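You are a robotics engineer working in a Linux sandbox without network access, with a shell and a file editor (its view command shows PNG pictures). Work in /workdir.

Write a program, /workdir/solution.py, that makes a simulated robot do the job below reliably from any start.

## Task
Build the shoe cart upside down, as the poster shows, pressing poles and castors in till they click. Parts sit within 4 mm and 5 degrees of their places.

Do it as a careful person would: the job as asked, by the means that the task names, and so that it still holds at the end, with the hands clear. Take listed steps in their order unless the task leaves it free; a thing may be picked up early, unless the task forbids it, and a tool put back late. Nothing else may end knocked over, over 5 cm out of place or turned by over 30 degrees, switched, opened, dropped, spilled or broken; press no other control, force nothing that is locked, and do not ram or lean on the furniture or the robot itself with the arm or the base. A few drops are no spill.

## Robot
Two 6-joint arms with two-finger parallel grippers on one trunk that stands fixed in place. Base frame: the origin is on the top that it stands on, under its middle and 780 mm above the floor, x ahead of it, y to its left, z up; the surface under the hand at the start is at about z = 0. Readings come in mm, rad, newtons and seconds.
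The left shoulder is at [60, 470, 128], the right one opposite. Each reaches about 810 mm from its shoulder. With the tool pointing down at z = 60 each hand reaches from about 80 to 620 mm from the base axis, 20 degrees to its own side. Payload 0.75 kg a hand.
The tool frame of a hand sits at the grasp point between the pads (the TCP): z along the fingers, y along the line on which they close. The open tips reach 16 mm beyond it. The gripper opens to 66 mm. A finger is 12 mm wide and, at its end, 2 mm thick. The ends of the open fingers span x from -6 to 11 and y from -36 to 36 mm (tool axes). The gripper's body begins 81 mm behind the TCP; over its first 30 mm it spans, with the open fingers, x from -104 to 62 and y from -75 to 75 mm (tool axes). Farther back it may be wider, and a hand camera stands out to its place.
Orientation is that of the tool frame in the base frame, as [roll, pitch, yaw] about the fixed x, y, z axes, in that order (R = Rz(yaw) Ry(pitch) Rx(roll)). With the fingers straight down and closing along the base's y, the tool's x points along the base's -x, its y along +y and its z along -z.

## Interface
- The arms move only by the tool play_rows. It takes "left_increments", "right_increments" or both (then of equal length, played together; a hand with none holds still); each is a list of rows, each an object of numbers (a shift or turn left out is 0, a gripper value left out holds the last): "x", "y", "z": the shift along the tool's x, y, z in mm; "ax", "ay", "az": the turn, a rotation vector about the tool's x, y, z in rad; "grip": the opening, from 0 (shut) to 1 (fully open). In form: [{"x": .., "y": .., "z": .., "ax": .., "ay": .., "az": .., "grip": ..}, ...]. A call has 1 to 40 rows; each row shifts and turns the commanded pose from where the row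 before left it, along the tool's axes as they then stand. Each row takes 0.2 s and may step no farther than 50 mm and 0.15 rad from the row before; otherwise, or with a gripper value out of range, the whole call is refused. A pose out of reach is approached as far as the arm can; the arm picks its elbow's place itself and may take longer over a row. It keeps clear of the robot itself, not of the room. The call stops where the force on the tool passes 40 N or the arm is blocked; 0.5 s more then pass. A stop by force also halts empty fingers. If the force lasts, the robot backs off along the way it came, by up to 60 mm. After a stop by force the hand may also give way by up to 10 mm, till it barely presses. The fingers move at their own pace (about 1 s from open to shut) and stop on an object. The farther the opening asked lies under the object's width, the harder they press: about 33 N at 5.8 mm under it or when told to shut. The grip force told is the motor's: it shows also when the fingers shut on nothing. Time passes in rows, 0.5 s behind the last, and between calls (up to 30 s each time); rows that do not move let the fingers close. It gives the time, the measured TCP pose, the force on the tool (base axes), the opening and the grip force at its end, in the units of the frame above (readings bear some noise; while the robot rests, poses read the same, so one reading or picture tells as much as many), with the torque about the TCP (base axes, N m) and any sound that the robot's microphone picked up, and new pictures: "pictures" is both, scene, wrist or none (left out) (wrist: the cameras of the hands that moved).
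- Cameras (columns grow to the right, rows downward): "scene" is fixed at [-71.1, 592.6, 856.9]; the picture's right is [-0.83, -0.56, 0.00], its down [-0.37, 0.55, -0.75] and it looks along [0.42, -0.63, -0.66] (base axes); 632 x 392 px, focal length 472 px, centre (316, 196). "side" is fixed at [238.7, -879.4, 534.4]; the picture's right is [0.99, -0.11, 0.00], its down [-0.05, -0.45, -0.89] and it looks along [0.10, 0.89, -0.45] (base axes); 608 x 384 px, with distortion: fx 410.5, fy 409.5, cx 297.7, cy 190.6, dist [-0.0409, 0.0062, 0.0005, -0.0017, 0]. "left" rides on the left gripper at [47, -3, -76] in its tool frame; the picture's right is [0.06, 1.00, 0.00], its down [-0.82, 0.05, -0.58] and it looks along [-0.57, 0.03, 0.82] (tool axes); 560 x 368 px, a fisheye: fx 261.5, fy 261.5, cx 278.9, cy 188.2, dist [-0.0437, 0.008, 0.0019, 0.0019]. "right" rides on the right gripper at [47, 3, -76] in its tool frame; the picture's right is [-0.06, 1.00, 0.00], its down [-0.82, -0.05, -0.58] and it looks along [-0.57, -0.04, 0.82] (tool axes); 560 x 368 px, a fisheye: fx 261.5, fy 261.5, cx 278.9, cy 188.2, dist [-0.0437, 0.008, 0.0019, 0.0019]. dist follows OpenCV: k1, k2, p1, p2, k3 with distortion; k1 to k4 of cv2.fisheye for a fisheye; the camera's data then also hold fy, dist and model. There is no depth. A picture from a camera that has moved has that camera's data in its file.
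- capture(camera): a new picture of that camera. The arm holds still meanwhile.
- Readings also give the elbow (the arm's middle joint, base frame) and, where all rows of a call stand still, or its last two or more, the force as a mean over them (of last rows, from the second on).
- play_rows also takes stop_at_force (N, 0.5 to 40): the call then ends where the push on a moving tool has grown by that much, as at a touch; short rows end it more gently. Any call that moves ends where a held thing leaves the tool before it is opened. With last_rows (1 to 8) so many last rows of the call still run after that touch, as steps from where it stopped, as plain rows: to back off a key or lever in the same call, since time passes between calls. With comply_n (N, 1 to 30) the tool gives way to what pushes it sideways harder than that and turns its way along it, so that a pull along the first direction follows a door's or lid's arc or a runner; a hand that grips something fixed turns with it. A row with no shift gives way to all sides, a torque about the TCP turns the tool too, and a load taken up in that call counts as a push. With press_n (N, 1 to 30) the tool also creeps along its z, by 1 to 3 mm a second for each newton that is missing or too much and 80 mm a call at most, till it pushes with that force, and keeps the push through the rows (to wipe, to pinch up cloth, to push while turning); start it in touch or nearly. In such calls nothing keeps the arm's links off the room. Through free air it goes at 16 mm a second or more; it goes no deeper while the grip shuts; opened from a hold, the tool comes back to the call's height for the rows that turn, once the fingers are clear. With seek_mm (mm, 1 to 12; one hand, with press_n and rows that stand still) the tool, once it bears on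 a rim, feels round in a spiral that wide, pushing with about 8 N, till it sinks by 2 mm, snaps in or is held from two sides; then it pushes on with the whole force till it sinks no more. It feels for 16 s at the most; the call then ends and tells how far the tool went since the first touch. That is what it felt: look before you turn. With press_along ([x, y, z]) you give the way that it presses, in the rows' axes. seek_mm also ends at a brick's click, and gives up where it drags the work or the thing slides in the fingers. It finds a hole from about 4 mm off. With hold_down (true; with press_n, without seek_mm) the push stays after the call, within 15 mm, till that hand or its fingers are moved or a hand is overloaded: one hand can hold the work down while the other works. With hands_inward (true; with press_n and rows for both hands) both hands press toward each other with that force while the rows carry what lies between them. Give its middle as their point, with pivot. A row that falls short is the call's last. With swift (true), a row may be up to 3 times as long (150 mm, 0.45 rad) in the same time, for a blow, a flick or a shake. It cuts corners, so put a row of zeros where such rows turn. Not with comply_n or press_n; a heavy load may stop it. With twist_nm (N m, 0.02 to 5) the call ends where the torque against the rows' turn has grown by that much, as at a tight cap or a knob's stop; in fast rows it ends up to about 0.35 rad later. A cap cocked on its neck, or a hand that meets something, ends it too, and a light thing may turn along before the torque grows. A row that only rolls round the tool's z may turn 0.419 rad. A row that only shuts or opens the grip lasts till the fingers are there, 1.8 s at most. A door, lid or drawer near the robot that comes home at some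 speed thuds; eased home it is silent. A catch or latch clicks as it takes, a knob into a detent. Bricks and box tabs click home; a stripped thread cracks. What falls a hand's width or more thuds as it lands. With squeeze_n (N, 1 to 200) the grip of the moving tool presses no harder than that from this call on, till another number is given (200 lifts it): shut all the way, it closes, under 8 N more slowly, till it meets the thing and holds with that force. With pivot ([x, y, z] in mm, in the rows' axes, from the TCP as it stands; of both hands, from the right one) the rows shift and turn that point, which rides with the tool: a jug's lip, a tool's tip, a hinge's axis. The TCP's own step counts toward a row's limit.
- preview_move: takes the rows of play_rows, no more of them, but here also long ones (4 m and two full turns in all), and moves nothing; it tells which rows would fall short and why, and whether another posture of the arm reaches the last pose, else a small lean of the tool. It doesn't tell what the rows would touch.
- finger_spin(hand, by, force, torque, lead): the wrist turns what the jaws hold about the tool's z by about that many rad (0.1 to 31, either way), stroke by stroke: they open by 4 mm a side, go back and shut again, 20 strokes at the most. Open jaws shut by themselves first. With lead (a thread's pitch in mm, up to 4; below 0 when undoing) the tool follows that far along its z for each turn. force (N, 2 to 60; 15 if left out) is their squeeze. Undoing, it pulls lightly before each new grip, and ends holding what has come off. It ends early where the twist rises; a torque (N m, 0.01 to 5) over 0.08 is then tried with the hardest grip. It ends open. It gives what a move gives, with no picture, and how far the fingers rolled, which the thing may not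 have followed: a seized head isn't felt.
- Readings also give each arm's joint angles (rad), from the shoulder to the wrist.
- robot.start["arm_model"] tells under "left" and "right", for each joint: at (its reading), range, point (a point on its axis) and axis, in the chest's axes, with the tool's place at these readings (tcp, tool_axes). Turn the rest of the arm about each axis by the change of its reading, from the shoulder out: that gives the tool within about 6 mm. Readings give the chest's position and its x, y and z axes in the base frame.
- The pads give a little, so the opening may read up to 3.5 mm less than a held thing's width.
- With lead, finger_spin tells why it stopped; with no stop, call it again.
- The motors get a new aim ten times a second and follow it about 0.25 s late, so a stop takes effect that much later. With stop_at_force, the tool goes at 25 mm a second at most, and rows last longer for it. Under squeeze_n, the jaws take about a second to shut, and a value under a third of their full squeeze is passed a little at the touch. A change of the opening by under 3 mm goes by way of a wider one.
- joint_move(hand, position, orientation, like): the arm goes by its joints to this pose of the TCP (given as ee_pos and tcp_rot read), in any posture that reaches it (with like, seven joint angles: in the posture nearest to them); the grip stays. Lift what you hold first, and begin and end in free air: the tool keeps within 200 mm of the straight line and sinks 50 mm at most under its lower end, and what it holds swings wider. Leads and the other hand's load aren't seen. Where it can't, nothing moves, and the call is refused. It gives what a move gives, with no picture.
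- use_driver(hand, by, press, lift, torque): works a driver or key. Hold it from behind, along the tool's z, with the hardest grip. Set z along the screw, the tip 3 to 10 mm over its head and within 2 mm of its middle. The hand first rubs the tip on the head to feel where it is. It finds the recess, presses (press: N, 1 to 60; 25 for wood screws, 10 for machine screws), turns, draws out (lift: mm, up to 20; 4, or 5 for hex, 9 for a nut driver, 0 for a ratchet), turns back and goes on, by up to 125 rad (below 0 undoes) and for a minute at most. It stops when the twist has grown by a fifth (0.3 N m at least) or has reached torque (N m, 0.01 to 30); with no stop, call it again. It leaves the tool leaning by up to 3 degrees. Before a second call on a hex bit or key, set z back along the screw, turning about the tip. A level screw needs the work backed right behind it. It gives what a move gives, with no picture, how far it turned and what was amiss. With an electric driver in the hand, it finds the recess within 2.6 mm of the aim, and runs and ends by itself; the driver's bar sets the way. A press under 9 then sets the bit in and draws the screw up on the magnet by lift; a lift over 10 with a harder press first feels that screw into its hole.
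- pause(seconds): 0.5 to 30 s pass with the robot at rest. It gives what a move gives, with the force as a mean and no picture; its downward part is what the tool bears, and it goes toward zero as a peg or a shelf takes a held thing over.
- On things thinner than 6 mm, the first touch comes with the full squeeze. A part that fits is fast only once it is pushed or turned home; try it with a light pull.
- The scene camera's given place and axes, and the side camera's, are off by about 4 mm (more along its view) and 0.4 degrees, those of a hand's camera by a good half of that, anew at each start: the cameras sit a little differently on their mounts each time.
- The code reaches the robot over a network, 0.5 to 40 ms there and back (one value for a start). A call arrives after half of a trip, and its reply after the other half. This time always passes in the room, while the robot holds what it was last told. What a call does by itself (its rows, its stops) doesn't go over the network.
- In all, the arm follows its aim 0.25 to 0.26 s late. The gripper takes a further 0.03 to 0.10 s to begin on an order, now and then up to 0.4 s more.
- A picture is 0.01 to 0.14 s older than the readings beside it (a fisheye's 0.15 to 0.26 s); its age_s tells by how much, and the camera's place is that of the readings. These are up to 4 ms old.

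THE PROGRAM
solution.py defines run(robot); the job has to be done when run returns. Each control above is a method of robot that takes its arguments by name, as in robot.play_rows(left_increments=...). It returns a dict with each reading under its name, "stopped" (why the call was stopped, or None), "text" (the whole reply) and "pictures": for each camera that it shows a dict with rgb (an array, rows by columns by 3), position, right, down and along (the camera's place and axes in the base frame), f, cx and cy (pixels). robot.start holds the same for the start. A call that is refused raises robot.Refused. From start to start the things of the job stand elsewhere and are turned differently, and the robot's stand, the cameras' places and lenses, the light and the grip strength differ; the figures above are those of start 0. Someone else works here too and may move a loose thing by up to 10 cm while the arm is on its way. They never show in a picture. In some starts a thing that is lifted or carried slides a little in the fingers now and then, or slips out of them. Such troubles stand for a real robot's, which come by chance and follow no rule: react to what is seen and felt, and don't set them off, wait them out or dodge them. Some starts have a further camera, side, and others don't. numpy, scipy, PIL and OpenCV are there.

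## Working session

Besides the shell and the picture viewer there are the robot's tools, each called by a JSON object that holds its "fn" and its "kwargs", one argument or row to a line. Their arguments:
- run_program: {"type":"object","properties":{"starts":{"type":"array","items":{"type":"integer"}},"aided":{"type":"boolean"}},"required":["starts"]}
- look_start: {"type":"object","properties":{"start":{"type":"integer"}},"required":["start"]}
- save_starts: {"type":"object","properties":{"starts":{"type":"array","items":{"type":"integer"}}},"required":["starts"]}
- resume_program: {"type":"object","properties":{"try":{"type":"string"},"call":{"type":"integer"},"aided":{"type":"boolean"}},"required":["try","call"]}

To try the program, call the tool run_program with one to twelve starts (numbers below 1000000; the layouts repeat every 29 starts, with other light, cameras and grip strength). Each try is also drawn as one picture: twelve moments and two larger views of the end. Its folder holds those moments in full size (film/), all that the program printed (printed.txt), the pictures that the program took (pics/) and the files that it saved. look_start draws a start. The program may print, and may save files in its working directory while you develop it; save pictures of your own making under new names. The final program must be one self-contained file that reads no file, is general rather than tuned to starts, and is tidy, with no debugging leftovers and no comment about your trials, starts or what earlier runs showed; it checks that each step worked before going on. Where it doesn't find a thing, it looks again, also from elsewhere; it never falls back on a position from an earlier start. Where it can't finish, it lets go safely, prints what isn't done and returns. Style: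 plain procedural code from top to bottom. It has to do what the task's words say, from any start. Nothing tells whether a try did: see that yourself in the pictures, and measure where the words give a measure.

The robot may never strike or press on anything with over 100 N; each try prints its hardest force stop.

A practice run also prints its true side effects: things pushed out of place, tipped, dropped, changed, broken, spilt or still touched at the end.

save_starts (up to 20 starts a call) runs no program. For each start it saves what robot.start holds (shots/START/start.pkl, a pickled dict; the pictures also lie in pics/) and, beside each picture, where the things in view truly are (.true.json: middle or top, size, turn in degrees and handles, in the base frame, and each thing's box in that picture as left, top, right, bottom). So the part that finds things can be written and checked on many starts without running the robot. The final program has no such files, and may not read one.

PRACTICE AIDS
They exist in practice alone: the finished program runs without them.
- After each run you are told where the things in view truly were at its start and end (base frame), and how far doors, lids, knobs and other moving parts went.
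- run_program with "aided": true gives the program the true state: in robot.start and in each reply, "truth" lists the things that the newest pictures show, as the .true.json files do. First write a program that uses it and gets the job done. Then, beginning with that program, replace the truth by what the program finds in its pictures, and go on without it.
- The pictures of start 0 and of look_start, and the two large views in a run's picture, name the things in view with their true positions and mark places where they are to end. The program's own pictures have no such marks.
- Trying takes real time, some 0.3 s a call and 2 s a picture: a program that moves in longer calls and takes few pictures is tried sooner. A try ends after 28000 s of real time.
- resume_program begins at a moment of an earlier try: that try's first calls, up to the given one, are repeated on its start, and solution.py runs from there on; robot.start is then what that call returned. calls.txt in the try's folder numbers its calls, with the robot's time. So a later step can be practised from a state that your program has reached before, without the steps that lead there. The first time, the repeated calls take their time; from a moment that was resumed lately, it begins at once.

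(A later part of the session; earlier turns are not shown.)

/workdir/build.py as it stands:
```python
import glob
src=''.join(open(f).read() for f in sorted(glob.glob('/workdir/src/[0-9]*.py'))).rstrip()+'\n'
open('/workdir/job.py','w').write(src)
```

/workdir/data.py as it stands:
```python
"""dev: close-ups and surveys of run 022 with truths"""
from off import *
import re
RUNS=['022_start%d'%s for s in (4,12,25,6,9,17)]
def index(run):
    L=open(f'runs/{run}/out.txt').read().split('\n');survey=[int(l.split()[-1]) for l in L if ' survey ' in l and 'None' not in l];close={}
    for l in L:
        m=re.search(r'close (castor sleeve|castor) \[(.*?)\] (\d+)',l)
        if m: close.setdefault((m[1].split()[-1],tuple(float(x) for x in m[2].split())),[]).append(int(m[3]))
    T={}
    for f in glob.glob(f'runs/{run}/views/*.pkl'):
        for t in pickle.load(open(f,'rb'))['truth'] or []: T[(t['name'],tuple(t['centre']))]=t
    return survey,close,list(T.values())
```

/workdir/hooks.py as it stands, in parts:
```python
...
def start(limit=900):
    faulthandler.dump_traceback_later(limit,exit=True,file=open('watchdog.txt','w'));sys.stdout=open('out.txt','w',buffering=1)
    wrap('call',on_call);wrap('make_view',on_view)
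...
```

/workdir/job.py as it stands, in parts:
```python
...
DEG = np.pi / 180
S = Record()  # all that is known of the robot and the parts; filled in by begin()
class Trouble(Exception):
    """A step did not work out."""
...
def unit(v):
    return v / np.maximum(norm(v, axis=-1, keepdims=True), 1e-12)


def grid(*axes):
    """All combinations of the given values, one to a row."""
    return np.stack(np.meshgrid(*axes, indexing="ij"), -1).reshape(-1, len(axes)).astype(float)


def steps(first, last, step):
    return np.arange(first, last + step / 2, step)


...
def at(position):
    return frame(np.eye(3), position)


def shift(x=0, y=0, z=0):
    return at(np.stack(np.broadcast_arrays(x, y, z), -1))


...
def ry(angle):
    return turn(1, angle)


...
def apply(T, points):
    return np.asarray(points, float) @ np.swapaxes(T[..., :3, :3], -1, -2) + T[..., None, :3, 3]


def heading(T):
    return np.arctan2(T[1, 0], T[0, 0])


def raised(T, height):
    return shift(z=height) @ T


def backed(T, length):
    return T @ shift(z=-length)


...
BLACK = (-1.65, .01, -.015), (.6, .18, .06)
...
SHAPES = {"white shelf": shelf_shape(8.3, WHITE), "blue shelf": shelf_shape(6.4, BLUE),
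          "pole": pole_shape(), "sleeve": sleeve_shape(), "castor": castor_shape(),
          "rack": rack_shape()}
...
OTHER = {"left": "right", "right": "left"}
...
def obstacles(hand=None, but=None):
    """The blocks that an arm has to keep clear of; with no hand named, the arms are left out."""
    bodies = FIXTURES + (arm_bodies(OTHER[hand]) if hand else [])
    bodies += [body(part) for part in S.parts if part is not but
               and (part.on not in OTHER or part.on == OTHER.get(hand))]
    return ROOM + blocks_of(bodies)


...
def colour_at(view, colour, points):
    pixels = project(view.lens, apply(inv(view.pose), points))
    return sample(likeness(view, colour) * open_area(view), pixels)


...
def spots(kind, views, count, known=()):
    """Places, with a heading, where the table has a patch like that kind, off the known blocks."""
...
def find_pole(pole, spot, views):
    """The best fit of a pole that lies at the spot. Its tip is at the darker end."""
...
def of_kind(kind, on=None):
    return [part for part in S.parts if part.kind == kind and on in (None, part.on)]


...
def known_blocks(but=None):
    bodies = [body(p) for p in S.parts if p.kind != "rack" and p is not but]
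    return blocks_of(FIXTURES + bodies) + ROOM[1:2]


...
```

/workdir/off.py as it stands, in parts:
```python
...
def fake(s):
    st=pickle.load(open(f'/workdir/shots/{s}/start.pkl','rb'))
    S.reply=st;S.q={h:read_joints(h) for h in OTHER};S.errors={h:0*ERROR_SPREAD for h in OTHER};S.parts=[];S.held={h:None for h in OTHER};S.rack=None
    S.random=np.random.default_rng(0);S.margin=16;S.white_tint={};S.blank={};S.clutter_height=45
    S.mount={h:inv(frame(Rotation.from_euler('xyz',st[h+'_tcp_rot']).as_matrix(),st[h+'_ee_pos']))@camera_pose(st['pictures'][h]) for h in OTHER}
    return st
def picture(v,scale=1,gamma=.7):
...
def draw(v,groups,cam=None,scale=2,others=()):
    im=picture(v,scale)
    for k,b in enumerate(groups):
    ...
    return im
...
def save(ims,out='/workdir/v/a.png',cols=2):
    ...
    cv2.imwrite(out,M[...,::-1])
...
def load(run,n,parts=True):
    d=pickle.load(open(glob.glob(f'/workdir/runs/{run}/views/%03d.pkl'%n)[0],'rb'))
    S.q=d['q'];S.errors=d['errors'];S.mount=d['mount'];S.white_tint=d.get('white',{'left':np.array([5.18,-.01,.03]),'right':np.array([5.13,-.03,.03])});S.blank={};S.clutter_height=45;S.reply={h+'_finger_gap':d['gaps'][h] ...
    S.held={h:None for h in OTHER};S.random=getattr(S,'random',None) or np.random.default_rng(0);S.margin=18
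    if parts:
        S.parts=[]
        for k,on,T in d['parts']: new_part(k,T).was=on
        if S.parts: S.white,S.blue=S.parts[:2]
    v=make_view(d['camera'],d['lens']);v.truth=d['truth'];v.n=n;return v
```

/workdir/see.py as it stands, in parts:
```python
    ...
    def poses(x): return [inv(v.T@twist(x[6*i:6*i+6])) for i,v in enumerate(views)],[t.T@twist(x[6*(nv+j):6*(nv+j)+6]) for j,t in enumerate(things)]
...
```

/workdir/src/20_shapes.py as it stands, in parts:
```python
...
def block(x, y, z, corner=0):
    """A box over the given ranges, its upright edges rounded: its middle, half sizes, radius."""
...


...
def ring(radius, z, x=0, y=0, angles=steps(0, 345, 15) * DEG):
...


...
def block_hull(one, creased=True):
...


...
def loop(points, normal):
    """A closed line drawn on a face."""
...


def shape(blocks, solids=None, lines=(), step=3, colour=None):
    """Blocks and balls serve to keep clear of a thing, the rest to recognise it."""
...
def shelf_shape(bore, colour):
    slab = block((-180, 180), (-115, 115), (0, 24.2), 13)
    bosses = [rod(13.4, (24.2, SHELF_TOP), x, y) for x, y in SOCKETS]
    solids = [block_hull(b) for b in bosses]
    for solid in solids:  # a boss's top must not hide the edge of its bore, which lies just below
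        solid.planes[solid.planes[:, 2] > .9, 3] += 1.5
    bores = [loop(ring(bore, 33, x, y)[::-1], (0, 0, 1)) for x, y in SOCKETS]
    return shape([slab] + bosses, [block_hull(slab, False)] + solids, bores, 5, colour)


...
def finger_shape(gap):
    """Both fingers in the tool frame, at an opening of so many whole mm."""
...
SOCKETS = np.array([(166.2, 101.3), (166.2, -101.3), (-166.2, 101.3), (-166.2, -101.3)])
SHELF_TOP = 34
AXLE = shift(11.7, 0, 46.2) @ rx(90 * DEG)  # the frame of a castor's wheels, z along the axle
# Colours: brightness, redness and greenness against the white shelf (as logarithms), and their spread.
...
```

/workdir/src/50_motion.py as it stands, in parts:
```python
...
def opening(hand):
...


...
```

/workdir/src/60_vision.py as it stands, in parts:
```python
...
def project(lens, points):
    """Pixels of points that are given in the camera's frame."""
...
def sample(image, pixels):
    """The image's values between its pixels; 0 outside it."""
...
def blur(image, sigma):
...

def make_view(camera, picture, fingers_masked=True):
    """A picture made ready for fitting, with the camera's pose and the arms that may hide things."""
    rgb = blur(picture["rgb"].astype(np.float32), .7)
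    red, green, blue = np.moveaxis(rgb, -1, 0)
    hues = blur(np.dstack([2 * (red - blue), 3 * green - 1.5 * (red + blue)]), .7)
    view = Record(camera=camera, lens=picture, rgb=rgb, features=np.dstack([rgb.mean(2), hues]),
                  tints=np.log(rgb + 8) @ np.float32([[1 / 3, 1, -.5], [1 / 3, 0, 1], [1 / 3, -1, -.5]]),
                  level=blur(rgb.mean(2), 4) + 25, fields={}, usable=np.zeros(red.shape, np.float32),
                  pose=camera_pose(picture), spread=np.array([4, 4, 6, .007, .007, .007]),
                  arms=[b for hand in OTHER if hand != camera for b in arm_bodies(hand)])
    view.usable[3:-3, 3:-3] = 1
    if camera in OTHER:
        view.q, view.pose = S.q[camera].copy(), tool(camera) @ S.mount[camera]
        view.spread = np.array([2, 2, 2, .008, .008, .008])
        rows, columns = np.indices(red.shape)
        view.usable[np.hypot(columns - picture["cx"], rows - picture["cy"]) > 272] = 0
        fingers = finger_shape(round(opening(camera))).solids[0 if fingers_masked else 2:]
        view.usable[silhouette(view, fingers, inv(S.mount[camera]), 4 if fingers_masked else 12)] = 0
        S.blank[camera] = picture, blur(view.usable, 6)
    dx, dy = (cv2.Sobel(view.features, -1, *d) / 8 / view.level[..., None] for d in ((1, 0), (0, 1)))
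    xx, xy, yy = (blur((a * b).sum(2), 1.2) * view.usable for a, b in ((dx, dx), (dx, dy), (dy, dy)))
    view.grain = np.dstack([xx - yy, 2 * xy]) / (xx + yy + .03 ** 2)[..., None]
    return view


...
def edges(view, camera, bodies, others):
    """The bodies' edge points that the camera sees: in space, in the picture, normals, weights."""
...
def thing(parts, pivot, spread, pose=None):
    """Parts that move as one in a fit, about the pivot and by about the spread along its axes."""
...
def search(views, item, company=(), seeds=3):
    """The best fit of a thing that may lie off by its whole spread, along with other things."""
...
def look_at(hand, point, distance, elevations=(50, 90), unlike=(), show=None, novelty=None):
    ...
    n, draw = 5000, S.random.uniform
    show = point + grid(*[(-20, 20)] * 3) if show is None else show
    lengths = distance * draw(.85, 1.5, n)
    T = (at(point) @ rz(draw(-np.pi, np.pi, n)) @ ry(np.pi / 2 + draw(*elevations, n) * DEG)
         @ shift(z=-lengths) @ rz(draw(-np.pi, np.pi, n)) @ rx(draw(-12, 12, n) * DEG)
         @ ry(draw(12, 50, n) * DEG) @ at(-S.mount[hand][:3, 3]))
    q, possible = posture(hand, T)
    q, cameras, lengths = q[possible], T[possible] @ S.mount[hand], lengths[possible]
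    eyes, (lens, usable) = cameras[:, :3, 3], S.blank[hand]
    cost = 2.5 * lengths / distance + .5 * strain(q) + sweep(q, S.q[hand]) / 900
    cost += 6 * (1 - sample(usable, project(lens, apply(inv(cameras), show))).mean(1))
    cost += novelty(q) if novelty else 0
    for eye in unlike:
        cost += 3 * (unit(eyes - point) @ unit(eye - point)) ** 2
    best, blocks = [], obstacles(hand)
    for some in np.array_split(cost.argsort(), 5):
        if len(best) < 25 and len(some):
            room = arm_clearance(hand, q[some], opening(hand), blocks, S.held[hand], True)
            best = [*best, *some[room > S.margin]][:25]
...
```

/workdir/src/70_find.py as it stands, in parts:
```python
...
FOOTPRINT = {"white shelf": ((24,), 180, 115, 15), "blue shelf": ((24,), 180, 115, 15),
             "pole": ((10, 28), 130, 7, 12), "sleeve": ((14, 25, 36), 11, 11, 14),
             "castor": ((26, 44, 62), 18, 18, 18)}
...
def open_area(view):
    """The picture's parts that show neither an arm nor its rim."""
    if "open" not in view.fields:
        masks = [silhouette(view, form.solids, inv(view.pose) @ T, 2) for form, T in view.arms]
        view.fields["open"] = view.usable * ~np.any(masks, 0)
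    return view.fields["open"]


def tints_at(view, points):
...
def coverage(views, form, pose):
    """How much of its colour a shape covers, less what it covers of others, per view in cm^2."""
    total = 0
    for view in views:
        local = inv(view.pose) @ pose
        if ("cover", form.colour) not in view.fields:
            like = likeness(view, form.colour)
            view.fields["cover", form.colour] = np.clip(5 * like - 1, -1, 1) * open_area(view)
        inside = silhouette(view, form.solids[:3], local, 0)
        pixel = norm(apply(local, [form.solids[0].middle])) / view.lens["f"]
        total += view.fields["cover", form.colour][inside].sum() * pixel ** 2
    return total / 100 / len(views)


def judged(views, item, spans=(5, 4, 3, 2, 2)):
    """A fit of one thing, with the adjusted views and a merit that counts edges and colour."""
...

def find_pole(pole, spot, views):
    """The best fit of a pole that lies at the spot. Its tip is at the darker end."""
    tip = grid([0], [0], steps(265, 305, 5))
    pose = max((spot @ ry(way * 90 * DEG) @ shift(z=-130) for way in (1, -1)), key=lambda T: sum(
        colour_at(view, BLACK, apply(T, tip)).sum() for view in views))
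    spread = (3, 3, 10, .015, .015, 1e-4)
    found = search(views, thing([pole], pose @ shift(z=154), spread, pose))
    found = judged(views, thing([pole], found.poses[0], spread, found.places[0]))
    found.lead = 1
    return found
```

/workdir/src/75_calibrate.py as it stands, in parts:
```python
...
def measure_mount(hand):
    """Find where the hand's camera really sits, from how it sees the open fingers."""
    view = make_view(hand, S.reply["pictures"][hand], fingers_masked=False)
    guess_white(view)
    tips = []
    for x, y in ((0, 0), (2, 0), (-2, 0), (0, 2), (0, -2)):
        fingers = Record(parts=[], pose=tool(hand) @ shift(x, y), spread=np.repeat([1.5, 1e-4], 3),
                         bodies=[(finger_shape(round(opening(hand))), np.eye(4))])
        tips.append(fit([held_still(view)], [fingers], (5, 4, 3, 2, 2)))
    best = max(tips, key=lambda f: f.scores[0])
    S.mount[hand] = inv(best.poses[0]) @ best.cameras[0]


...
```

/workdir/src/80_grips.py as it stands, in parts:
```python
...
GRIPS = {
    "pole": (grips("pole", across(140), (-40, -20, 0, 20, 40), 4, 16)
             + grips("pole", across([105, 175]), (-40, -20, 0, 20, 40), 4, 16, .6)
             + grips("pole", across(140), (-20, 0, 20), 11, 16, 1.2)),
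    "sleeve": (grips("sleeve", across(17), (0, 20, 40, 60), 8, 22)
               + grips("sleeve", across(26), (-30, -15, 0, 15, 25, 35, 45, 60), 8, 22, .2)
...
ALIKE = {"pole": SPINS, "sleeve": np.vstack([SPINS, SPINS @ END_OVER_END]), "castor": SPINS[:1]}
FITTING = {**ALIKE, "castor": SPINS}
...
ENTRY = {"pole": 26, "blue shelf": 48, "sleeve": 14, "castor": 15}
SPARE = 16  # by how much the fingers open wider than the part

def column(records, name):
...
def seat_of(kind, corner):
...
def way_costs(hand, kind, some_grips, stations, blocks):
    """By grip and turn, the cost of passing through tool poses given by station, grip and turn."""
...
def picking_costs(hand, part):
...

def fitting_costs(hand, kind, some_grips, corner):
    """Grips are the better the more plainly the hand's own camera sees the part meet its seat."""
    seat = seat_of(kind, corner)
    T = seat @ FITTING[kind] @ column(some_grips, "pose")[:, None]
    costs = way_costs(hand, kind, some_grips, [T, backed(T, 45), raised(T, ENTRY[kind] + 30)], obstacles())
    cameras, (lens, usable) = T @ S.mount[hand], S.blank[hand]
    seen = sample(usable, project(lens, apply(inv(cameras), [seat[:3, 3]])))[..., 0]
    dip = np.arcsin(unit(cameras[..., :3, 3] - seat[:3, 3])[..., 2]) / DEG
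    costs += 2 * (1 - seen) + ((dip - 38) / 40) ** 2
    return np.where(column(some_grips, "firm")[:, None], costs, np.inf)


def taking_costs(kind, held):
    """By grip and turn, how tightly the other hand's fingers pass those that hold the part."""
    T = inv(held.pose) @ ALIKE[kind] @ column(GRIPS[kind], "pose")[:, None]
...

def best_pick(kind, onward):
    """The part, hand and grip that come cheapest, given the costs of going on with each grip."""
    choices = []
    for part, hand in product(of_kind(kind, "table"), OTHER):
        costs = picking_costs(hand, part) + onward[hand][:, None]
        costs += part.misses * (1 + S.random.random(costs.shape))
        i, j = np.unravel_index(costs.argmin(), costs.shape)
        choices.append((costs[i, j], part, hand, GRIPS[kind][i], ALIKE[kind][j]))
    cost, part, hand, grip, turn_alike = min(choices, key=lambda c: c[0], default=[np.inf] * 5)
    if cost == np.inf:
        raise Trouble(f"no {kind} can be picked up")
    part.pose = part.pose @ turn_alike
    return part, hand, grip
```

View /workdir/v/a.png

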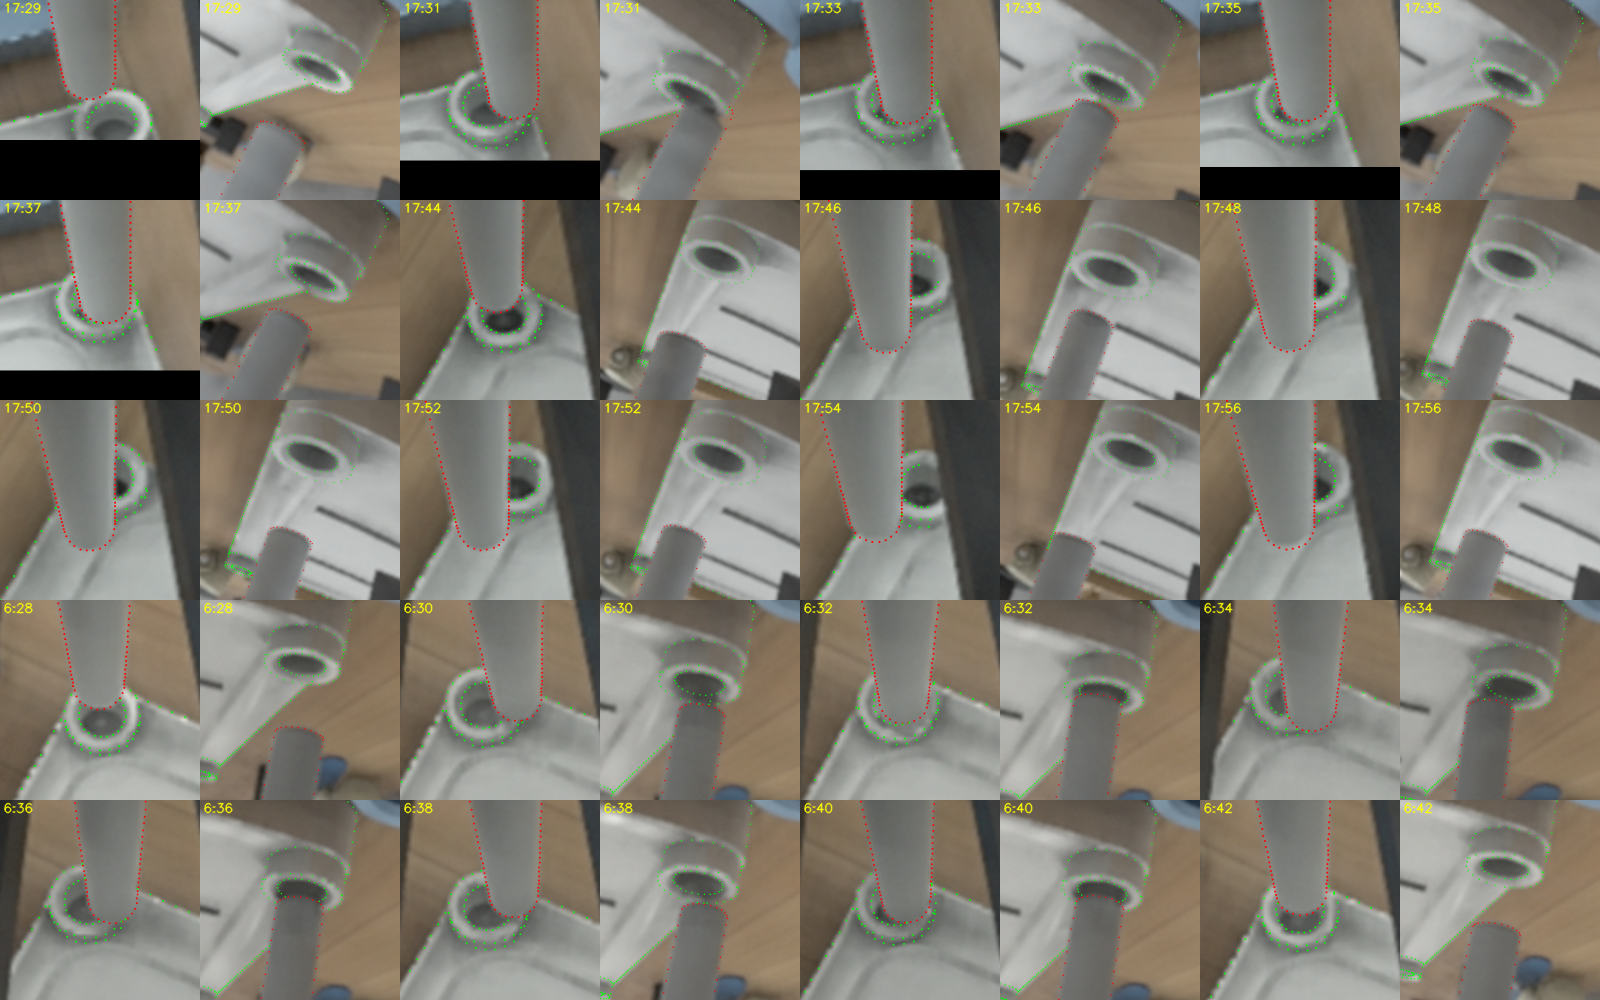

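```bash
cd /workdir; python3 t34.py 6:44 6:46 6:53 6:55 6:57 6:59 12:29 12:31 12:33 12:35 12:37 12:39 12:41 12:43 4:40 4:42; cat t24.py; for s in 17 6 12 4; do grep "< survey" runs/024_start$s/out.txt | cut -c1-420; done
```

```text
6:44 off [-1.12 -0.78 14.07] tilt [1.02 0.54] seat [-2.46  4.85 -1.08] doubt 0.3 [0.55 0.53 0.64 0.57] 0.3s
6:46 off [-0.17 -0.3  12.19] tilt [0.89 0.31] seat [-3.04  5.97  1.47] doubt 0.0 [0.57 0.54 0.64 0.55] 0.3s
6:53 off [-4.91  4.54 41.56] tilt [-0.56  1.21] seat [ 2.31 -0.71  1.41] doubt 0.4 [0.67 0.61 0.39 0.61] 0.3s
6:55 off [ 6.82 -2.28  3.34] tilt [-0.7 -0.4] seat [-3.98  0.91  1.08] doubt 0.7 [0.47 0.45 0.5  0.46] 0.3s
6:57 off [ 4.55 -0.46  3.59] tilt [ 0.39 -0.02] seat [-0.79  0.43  2.28] doubt 0.5 [0.45 0.44 0.54 0.49] 0.3s
6:59 off [ 3.84 -0.63  5.86] tilt [-0.24 -1.11] seat [-4.53  2.84 -0.66] doubt 0.4 [0.5  0.49 0.44 0.56] 0.3s
12:29 off [ 3.57 -3.14 31.09] tilt [0.13 0.08] seat [-3.29  2.85 -1.3 ] doubt 0.1 [0.   0.   0.57 0.61] 0.3s
12:31 off [ 7.1  -4.84  3.78] tilt [0.27 0.4 ] seat [-4.68  2.05  0.02] doubt 0.0 [0.   0.   0.56 0.54] 0.3s
12:33 off [ 0.49 -0.08 -2.8 ] tilt [0.91 0.79] seat [-3.5  -1.83  4.35] doubt 0.0 [0.   0.   0.45 0.57] 0.3s
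12:35 off [ 3.81 -6.24 13.53] tilt [-0.09  0.53] seat [-2.7   3.68 -4.25] doubt 0.7 [0.   0.   0.56 0.59] 0.3s
12:37 off [ 3.03 -4.42  2.64] tilt [0.88 1.06] seat [-4.45  2.23 -0.75] doubt 0.1 [0.   0.   0.57 0.53] 0.3s
12:39 off [ 2.24 -4.45  8.21] tilt [0.26 1.56] seat [-5.02  2.55 -0.73] doubt 0.7 [0.   0.   0.65 0.53] 0.3s
12:41 off [ 0.18 -3.54  6.88] tilt [0.7  0.75] seat [-4.26  2.41 -0.72] doubt 0.1 [0.   0.   0.54 0.55] 0.3s
12:43 off [ 3.57 -2.8   3.99] tilt [0.45 1.42] seat [-5.04  2.4  -0.28] doubt 0.0 [0.   0.   0.54 0.53] 0.3s
4:40 off [ 5.43 -3.48 24.91] tilt [-0.42  0.22] seat [-3.44  4.44  2.64] doubt 0.9 [0.63 0.   0.47 0.  ] 0.3s
4:42 off [  1.97 -11.26  11.72] tilt [-2.04  3.7 ] seat [-0.76  2.22 -4.63] doubt 0.0 [0.53 0.   0.52 0.  ] 0.3s
from data import *
import t21,sys
ims=[]
for run in RUNS[int(sys.argv[1])::2]:
    sv,close,T=index(run);TP=t21.true_parts(run,T);V=[load(run,n) for n in sv];t=time.time()
    job.inspect=lambda part,spot:print('  inspect',part.kind,spot.round())
    R=job.recognise
    def rec(part,spot,vs):
        f=R(part,spot,vs);c=(f.places[0]@DRUMS[part.kind][1])[:3,3];d=min(norm(c-t[2]) for t in TP if t[0]==part.kind)
        print('%s%s%.2f/%d'%('' if d<15 else 'FALSE%s '%c.round(),part.kind[0],f.merit,len(vs)),end=' ');return f
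    job.recognise=rec
    for kind in ('pole','castor','sleeve'):
        add_found(kind,V)
        if kind=='pole': print(run,[(middle_of(p)-min((t[2] for t in TP if t[0]=='pole'),key=lambda c:norm(c-middle_of(p)))).round().tolist()+[p.pose[0,2].round(2)] for p in of_kind('pole')]);add_rack(V);print('rack',of_kind('rack')[0].pose[:3,3],np.mean([middle_of(p) for p in of_kind('pole')],0))
    job.recognise=R;print([len(of_kind(k)) for k in ('pole','castor','sleeve')],time.time()-t)
    for v in (V[1],V[4]): ims.append(cv2.resize(draw(v,[[body(p) for p in of_kind(k)] for k in ('rack','pole','castor','sleeve') if of_kind(k)],None,2),None,fx=.75,fy=.75,interpolation=cv2.INTER_AREA))
save(ims,'v/%s.png'%'ab'[int(sys.argv[1])])
[68 209s] < survey v23 ['white shelf@[332.  56.  17.]', 'blue shelf@[339. 321.  17.]', 'pole@[ 335. -341.   29.]', 'pole@[ 335. -262.   29.]', 'pole@[ 334. -222.   30.]', 'pole@[ 289. -301.   30.]', 'rack@[ 338. -282.   28.]', 'castor@[ 290. -120.   54.]', 'castor@[ 420. -102.   47.]', 'castor@[569. -58.  31.]', 'castor@[ 131. -152.   21.]', 'sleeve@[ 429. -186.   27.]', 'sleeve@[ 529. -148.   12.]', 'sleeve@[496. -9
[68 193s] < survey v23 ['white shelf@[386.  -2.  17.]', 'blue shelf@[389. 266.  17.]', 'pole@[ 382. -278.   30.]', 'pole@[ 386. -318.   30.]', 'pole@[ 386. -358.   30.]', 'pole@[ 384. -398.   30.]', 'rack@[ 386. -338.   28.]', 'castor@[ 258. -175.   52.]', 'castor@[ 343. -178.   54.]', 'castor@[ 427. -178.   54.]', 'castor@[ 681. -132.   32.]', 'sleeve@[ 182. -153.   11.]', 'sleeve@[ 434. -229.   27.]', 'sleeve@[ 504
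[68 205s] < survey v23 ['white shelf@[384.   8.  21.]', 'blue shelf@[381. 272.  17.]', 'pole@[ 341. -245.   29.]', 'pole@[ 346. -325.   30.]', 'pole@[ 296. -288.   30.]', 'pole@[374. 422.   7.]', 'rack@[ 339. -109.   28.]', 'castor@[ 205. -153.   56.]', 'castor@[ 290. -147.   55.]', 'castor@[ 543. -159.   20.]', 'castor@[ 603. -146.   32.]', 'sleeve@[ 550. -218.   14.]', 'sleeve@[ 377. -196.   31.]', 'sleeve@[ 248. -
[80 236s] < survey v27 ['white shelf@[380. 113.  17.]', 'blue shelf@[453. 292.  29.]', 'pole@[ 381. -294.   27.]', 'pole@[ 380. -254.   28.]', 'pole@[ 380. -214.   27.]', 'pole@[ 381. -176.   30.]', 'rack@[ 385. -236.   29.]', 'castor@[ 479. -137.   40.]', 'castor@[ 155. -105.   33.]', 'castor@[593. -28.  18.]', 'castor@[520. -24.  17.]', 'sleeve@[ 302. -136.   27.]', 'sleeve@[ 375. -137.   25.]', 'sleeve@[ 590. -138
```

```bash
cd /workdir; cat data.py; cat > t35.py <<'E'
from off import *
import sys
ims=[]
for s in sys.argv[1:]:
    run='024_start'+s
    ns=[n for n in range(1,30) if (lambda d:d['call']>44 and d['call']<=62)(pickle.load(open(f'runs/{run}/views/%03d.pkl'%n,'rb')))]
    V=[load(run,n) for n in ns];S.parts=S.parts[:2]
    print(s,ns)
    part=Record(kind='pole',on='table',pose=np.eye(4));G=[]
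    for spot in spots('pole',V,7,known_blocks()):
        f=find_pole(part,spot,V);P=f.places[0];G.append([(SHAPES['pole'],P)])
        tip=grid([0],[0],steps(265,305,5))
        print('  spot',spot[:3,3],'%.0f'%(heading(spot)*57.3),'black',[round(float(sum(colour_at(v,BLACK,apply(spot@ry(w*90*DEG)@shift(z=-130),tip)).sum() for v in V)),1) for w in (1,-1)],'fit',(P@shift(z=154))[:3,3],P[:3,2],'%.2f'%f.merit)
    ims+=[draw(V[k],G,None,1) for k in (3,4,5)]
save(ims,cols=3)
E
python3 t35.py 12 17
```

```text
"""dev: close-ups and surveys of run 022 with truths"""
from off import *
import re
RUNS=['022_start%d'%s for s in (4,12,25,6,9,17)]
def index(run):
    L=open(f'runs/{run}/out.txt').read().split('\n');survey=[int(l.split()[-1]) for l in L if ' survey ' in l and 'None' not in l];close={}
    for l in L:
        m=re.search(r'close (castor sleeve|castor) \[(.*?)\] (\d+)',l)
        if m: close.setdefault((m[1].split()[-1],tuple(float(x) for x in m[2].split())),[]).append(int(m[3]))
    T={}
    for f in glob.glob(f'runs/{run}/views/*.pkl'):
        for t in pickle.load(open(f,'rb'))['truth'] or []: T[(t['name'],tuple(t['centre']))]=t
    return survey,close,list(T.values())
12 [16, 17, 18, 19, 20, 21]
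  spot [ 321. -327.   28.] 4 black [1.7, 0.0] fit [ 345.5  -325.13   30.09] [1.   0.06 0.01] 1.06
  spot [ 318. -375.   10.] 4 black [6.0, 0.0] fit [ 348.86 -373.34    6.98] [ 1.    0.05 -0.01] 0.74
  spot [ 312. -288.   28.] 4 black [0.0, 0.0] fit [ 296.28 -288.23   30.42] [-1.   -0.06  0.  ] 1.03
  spot [ 315. -246.   28.] 4 black [10.2, 0.0] fit [ 340.95 -245.43   29.2 ] [ 1.    0.06 -0.02] 1.11
  spot [738. 309.  10.] 88 black [2.7, 4.0] fit [736.73 263.15   2.87] [-0.02 -1.   -0.01] 0.45
  spot [738. 165.  10.] 88 black [2.5, 4.2] fit [735.59 128.98   3.14] [-0.02 -1.    0.02] 0.52
  spot [399. 426.  10.] 2 black [0.1, 0.1] fit [374.12 423.31   6.47] [-1.   -0.03  0.01] 0.84
17 [16, 17, 18, 19, 20, 21]
  spot [ 309. -342.   28.] 0 black [11.8, 0.2] fit [ 334.76 -341.5    28.92] [ 1.   -0.   -0.01] 1.11
  spot [ 309. -261.   28.] 0 black [12.0, 0.2] fit [ 335.34 -261.66   28.95] [ 1.    0.   -0.01] 1.10
  spot [ 306. -222.   28.] 2 black [17.1, 0.0] fit [ 334.14 -221.7    29.83] [ 1.    0.   -0.01] 1.08
  spot [ 303. -300.   28.] 0 black [0.0, 0.0] fit [ 289.07 -301.34   30.16] [-1.    0.    0.01] 0.98
  spot [291. 468.  10.] -2 black [0.4, 3.6] fit [266.72 467.64   6.95] [-1.    0.04  0.01] 0.71
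  spot [ 453. -342.   28.] 0 black [0.2, 2.5] fit [ 399.08 -341.46   26.98] [-1.    0.    0.01] 0.74
  spot [ 165. -342.   28.] 0 black [1.6, 0.1] fit [ 208.72 -341.86   29.69] [ 1.    0.01 -0.01] 0.65
```

View /workdir/v/a.png

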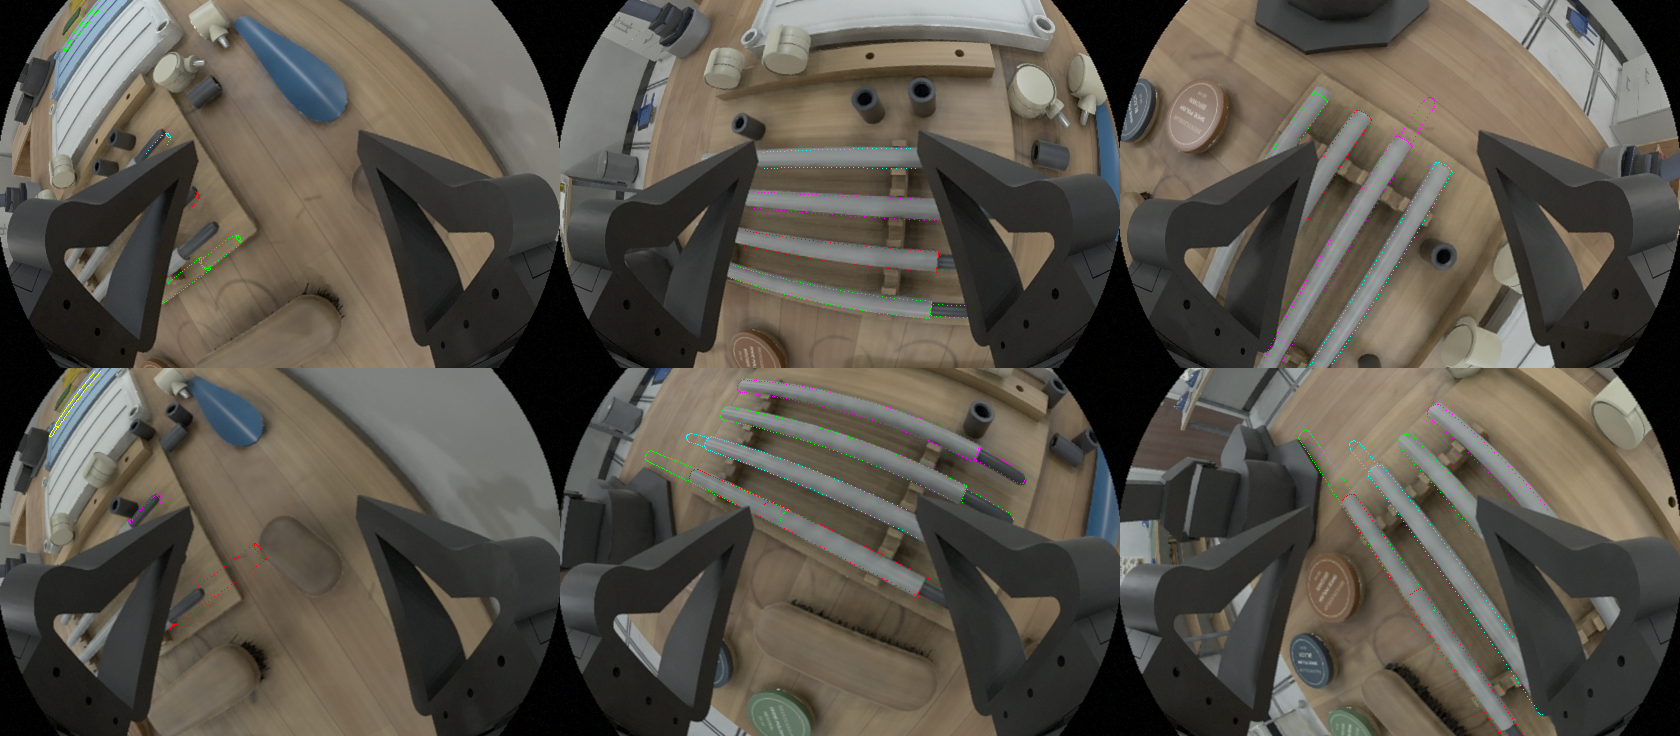

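```bash
cd /workdir; cat > ed.py <<'E'
def sub(f,a,b):
    s=open('/workdir/src/'+f).read(); assert s.count(a)==1,(f,a,s.count(a)); open('/workdir/src/'+f,'w').write(s.replace(a,b))
def redef(f,name,text):
    """replace a top-level def (with decorators kept) by text"""
    import re
    s=open('/workdir/src/'+f).read();a=s.index('def '+name+'(');m=re.search(r'\n\n\n(?=\S)|\n\n\n$',s[a:]);b=a+m.start() if m else len(s.rstrip())
    text=text.strip('\n')
    open('/workdir/src/'+f,'w').write(s[:a]+text+s[b:] if text else s[:a]+s[b+3:])
E
python3 - <<'E'
from ed import *
# --- shapes: deck height for clearance
sub('20_shapes.py','''    return shape([slab] + bosses, [block_hull(slab, False)] + solids, bores, 5, colour)''','''    deck = block((-180, 180), (-115, 115), (0, DECK), 13)
    return shape([deck] + bosses, [block_hull(slab, False)] + solids, bores, 5, colour)''')
sub('20_shapes.py','SHELF_TOP = 34\n','DECK, SHELF_TOP = 20.5, 34\n')
sub('20_shapes.py','''    bores = [loop(ring(bore, 33, x, y)[::-1], (0, 0, 1)) for x, y in SOCKETS]
''','''    bores = [loop(ring(bore, 33, x, y)[::-1], (0, 0, 1)) for x, y in SOCKETS]
''')
# --- free area by opening
redef('60_vision.py','silhouette','''
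def silhouette(lens, solids, T, grow):
    """Where solids at the camera-frame pose T lie in the picture."""
    mask = np.zeros(lens["rgb"].shape[:2], np.uint8)
    share = np.linspace(0, 1, 5)[:, None, None]
    for solid in solids:
        points = solid.edges[:, 0] * share + solid.edges[:, 1] * (1 - share)
        pixels = project(lens, apply(T, points.reshape(-1, 3)))
        cv2.fillConvexPoly(mask, cv2.convexHull(pixels.round().astype(np.int32)), 1)
    return cv2.dilate(mask, cv2.getStructuringElement(cv2.MORPH_ELLIPSE, (2 * grow + 1,) * 2)) > 0


def free_area(hand, gap, tips_free=False):
    """The part of a hand camera's picture that shows neither its fingers nor the lens's rim."""
    lens, area = S.lenses[hand], np.zeros(S.lenses[hand]["rgb"].shape[:2], np.float32)
    rows, columns = np.indices(area.shape)
    area[3:-3, 3:-3] = (np.hypot(columns - lens["cx"], rows - lens["cy"]) <= 272)[3:-3, 3:-3]
    fingers = finger_shape(round(gap)).solids[2 * tips_free:]
    return area * ~silhouette(lens, fingers, inv(S.mount[hand]), 12 if tips_free else 4)


def share_in_view(hand, gap, points):
    """How plainly the hand's camera sees points that are given in its frame, on the average."""
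    return sample(blur(free_area(hand, gap), 6), project(S.lenses[hand], points)).mean(-1)
''')
sub('60_vision.py','def make_view(camera, picture, fingers_masked=True):','def make_view(camera, picture, tips_free=False):')
sub('60_vision.py','''        rows, columns = np.indices(red.shape)
        view.usable[np.hypot(columns - picture["cx"], rows - picture["cy"]) > 272] = 0
        fingers = finger_shape(round(opening(camera))).solids[0 if fingers_masked else 2:]
        view.usable[silhouette(view, fingers, inv(S.mount[camera]), 4 if fingers_masked else 12)] = 0
        S.blank[camera] = picture, blur(view.usable, 6)
''','''        view.usable = free_area(camera, opening(camera), tips_free)
''')
sub('60_vision.py','''    eyes, (lens, usable) = cameras[:, :3, 3], S.blank[hand]
''','''    eyes = cameras[:, :3, 3]
''')
sub('60_vision.py','cost += 6 * (1 - sample(usable, project(lens, apply(inv(cameras), show))).mean(1))','cost += 6 * (1 - share_in_view(hand, opening(hand), apply(inv(cameras), show)))')
sub('70_find.py','silhouette(view, form.solids, inv','silhouette(view.lens, form.solids, inv')
sub('70_find.py','silhouette(view, form.solids[:3]','silhouette(view.lens, form.solids[:3]')
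sub('75_calibrate.py','fingers_masked=False','tips_free=True')
redef('80_grips.py','fitting_costs','''
def fitting_costs(hand, kind, some_grips, corner):
    """Grips are the better the more plainly the hand's own camera sees the part meet its seat."""
    seat, holds = seat_of(kind, corner), column(some_grips, "pose")
    T = seat @ FITTING[kind] @ holds[:, None]
    costs = way_costs(hand, kind, some_grips, [T, backed(T, 45), raised(T, ENTRY[kind] + 30)], obstacles())
    cameras, widths = holds @ S.mount[hand], column(some_grips, "width")
    dip = np.arcsin(unit(cameras[:, :3, 3])[:, 2]) / DEG
    mouth, seen = apply(inv(cameras), grid((-6, 6), (-6, 6), (0, -10, -22))), 0 * dip
    for width in np.unique(widths):
        seen[widths == width] = share_in_view(hand, width, mouth[widths == width])
    usable = column(some_grips, "firm") & (seen > .6)
    return costs + np.where(usable, 6 * (1 - seen) + ((dip - 38) / 40) ** 2, np.inf)[:, None]
''')
redef('80_grips.py','best_pick','''
def cheapest_pick(part, picking, onward):
    """The cost, hand, grip and turn of the best way to pick a part up and go on with it."""
    costs = np.array([picking[hand] + onward[hand][:, None] for hand in OTHER])
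    side, i, j = np.unravel_index(costs.argmin(), costs.shape)
    return min(costs.min(), HOPELESS), list(OTHER)[side], GRIPS[part.kind][i], ALIKE[part.kind][j]


def best_pick(kind, onwards):
    """The part, hand and grip for the first corner that leave good parts for the other corners.
    For each corner, onwards gives the costs of going on with each grip."""
    parts, table = of_kind(kind, "table"), []
    for part in parts:
        picking = {hand: picking_costs(hand, part) for hand in OTHER}
        for costs in picking.values():
            costs += part.misses * (1 + 2 * S.random.random(costs.shape))
        table.append([cheapest_pick(part, picking, onward) for onward in onwards])
    orders = [order for order in permutations(range(len(parts))) if order and table[order[0]][0][0] < HOPELESS]
    if not orders:
        raise Trouble(f"no {kind} can be picked up")
    first = min(orders, key=lambda order: sum(table[k][n][0] for n, k in enumerate(order)))[0]
    _, hand, grip, turn_alike = table[first][0]
    parts[first].pose = parts[first].pose @ turn_alike
    return parts[first], hand, grip
''')
sub('80_grips.py','SPARE = 16  #','HOPELESS = 40  # a cost above that of any way that is possible\nSPARE = 16  #')
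# --- poles
redef('70_find.py','find_pole','''
def find_pole(pole, spot, views):
    """The best fit of a pole that is seen at the spot, at any height. Its tip is at the dark end."""
    tip, spread = grid([0], [0], steps(265, 305, 5)), (3, 3, 10, .015, .015, 1e-4)
    ray = spot[:3, 3] - min((view.pose[:3, 3] for view in views), key=lambda eye: norm(eye - spot[:3, 3]))
    fits = []
    for height, way in product(FOOTPRINT["pole"][0], (1, -1)):
        pose = at(ray * (height - spot[2, 3]) / ray[2]) @ spot @ ry(way * 90 * DEG) @ shift(z=-130)
        found = search(views, thing([pole], pose @ shift(z=154), spread, pose), seeds=1)
        fits.append(judged(views, thing([pole], found.poses[0], spread, found.places[0]), (2, 2)))
        points = apply(found.places[0], tip)
        dark = np.array([(colour_at(v, BLACK, points).sum(), len(tints_at(v, points))) for v in views]).sum(0)
        fits[-1].merit += .4 * (dark[0] + .5) / (dark[1] + 2) - .4
    return max(fits, key=lambda f: f.merit)
''')
E
sed -i 's/S.blank={};//g; s/S.white_tint={};/S.white_tint={};S.lenses=st["pictures"];/' off.py
python3 - <<'E'
s=open('/workdir/off.py').read()
s=s.replace("    v=make_view(d['camera'],d['lens'])","    S.lenses={**pickle.load(open('/workdir/shots/0/start.pkl','rb'))['pictures'],d['camera']:d['lens']} if not hasattr(S,'lenses') else {**S.lenses,d['camera']:d['lens']}\n    v=make_view(d['camera'],d['lens'])")
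open('/workdir/off.py','w').write(s)
E
time python3 t35.py 12 17 6 4 | cut -c1-150
```

```text
12 [16, 17, 18, 19, 20, 21]
  spot [ 321. -327.   28.] 4 black [1.7, 0.0] fit [ 345.96 -325.18   29.53] [ 1.    0.06 -0.  ] 0.85
  spot [ 318. -375.   10.] 4 black [6.0, 0.0] fit [ 348.08 -363.3    32.6 ] [1.   0.07 0.03] 0.85
  spot [ 312. -288.   28.] 4 black [0.0, 0.0] fit [ 344.06 -285.35   30.13] [ 1.    0.06 -0.01] 0.85
  spot [ 315. -246.   28.] 4 black [10.2, 0.0] fit [ 341.26 -245.42   29.37] [ 1.    0.06 -0.02] 0.92
  spot [738. 309.  10.] 88 black [2.7, 4.0] fit [737.57 264.61   2.13] [-0.02 -1.   -0.01] 0.16
  spot [396. 378.  28.] 2 black [0.1, 0.4] fit [400.03 425.18   5.67] [ 1.    0.03 -0.01] 0.47
  spot [738. 165.  10.] 88 black [2.5, 4.2] fit [738.82 178.73   1.21] [ 0.02  1.   -0.03] 0.37
17 [16, 17, 18, 19, 20, 21]
  spot [ 309. -342.   28.] 0 black [11.8, 0.2] fit [ 334.75 -341.42   28.87] [ 1.   -0.   -0.01] 1.01
  spot [ 309. -261.   28.] 0 black [12.0, 0.2] fit [ 335.37 -261.68   28.78] [ 1.    0.   -0.01] 1.03
  spot [ 306. -222.   28.] 2 black [17.1, 0.0] fit [ 333.73 -221.6    30.07] [ 1.    0.   -0.01] 0.96
  spot [ 303. -300.   28.] 0 black [0.0, 0.0] fit [ 337.23 -301.37   29.61] [ 1.   -0.   -0.02] 0.83
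  spot [306. 417.  28.] -2 black [0.4, 4.7] fit [330.01 415.48  24.17] [ 1.   -0.04  0.01] 0.41
  spot [291. 468.  10.] -2 black [0.4, 3.6] fit [306.82 413.77  24.45] [-1.    0.04  0.  ] 0.38
  spot [351.  84.  28.] 2 black [0.1, 0.5] fit [353.81  75.85  27.84] [1.   0.01 0.01] 0.35
6 [16, 17, 18, 19, 20, 21]
  spot [ 360. -399.   28.] 0 black [9.9, 0.0] fit [ 384.2  -397.91   29.4 ] [ 1.   -0.    0.01] 0.94
  spot [ 357. -360.   28.] 0 black [8.4, 0.0] fit [ 385.97 -357.89   29.73] [ 1.   -0.01  0.01] 0.94
  spot [ 354. -279.   28.] 0 black [0.4, 0.0] fit [ 384.04 -278.51   26.98] [ 1.   -0.01  0.  ] 0.95
  spot [ 357. -318.   28.] 0 black [7.4, 0.1] fit [ 386.14 -318.12   29.94] [ 1.   -0.01  0.  ] 0.98
  spot [738. 282.  28.] 88 black [3.1, 2.6] fit [734.71 280.77  20.35] [0.05 1.   0.03] 0.07
  spot [738.   3.  28.] -90 black [4.3, 1.4] fit [728.8  -24.42  20.04] [ 0. -1. -0.] 0.33
  spot [ 738. -282.   28.] 88 black [3.5, 3.0] fit [ 739.05 -285.86    5.85] [-0.02 -1.    0.02] 0.35
4 [16, 17, 18, 19, 20, 21]
  spot [ 357. -294.   28.] 0 black [23.6, 0.0] fit [ 380.34 -293.83   28.01] [ 1.    0.01 -0.01] 0.97
  spot [ 357. -255.   28.] 0 black [25.6, 0.0] fit [ 379.79 -254.16   28.8 ] [1.   0.01 0.  ] 0.96
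  spot [ 357. -213.   28.] 0 black [30.1, 0.1] fit [ 379.94 -213.55   27.55] [1.   0.01 0.  ] 0.90
  spot [ 357. -174.   28.] 0 black [23.7, 0.1] fit [ 381.47 -174.91   29.62] [ 1.    0.01 -0.  ] 0.84
  spot [432. 159.  28.] -10 black [0.9, 1.7] fit [435.59 160.64  25.15] [ 0.99 -0.16  0.  ] 0.51
  spot [738. 225.  10.] -90 black [4.1, 5.8] fit [716.45 194.74  27.67] [-0. -1. -0.] 0.30
  spot [738.  42.  28.] 88 black [0.6, 2.5] fit [743.91  12.67   0.94] [-0.03 -1.    0.02] 0.22
real	0m22.716s
user	0m22.069s
sys	0m0.400s
```

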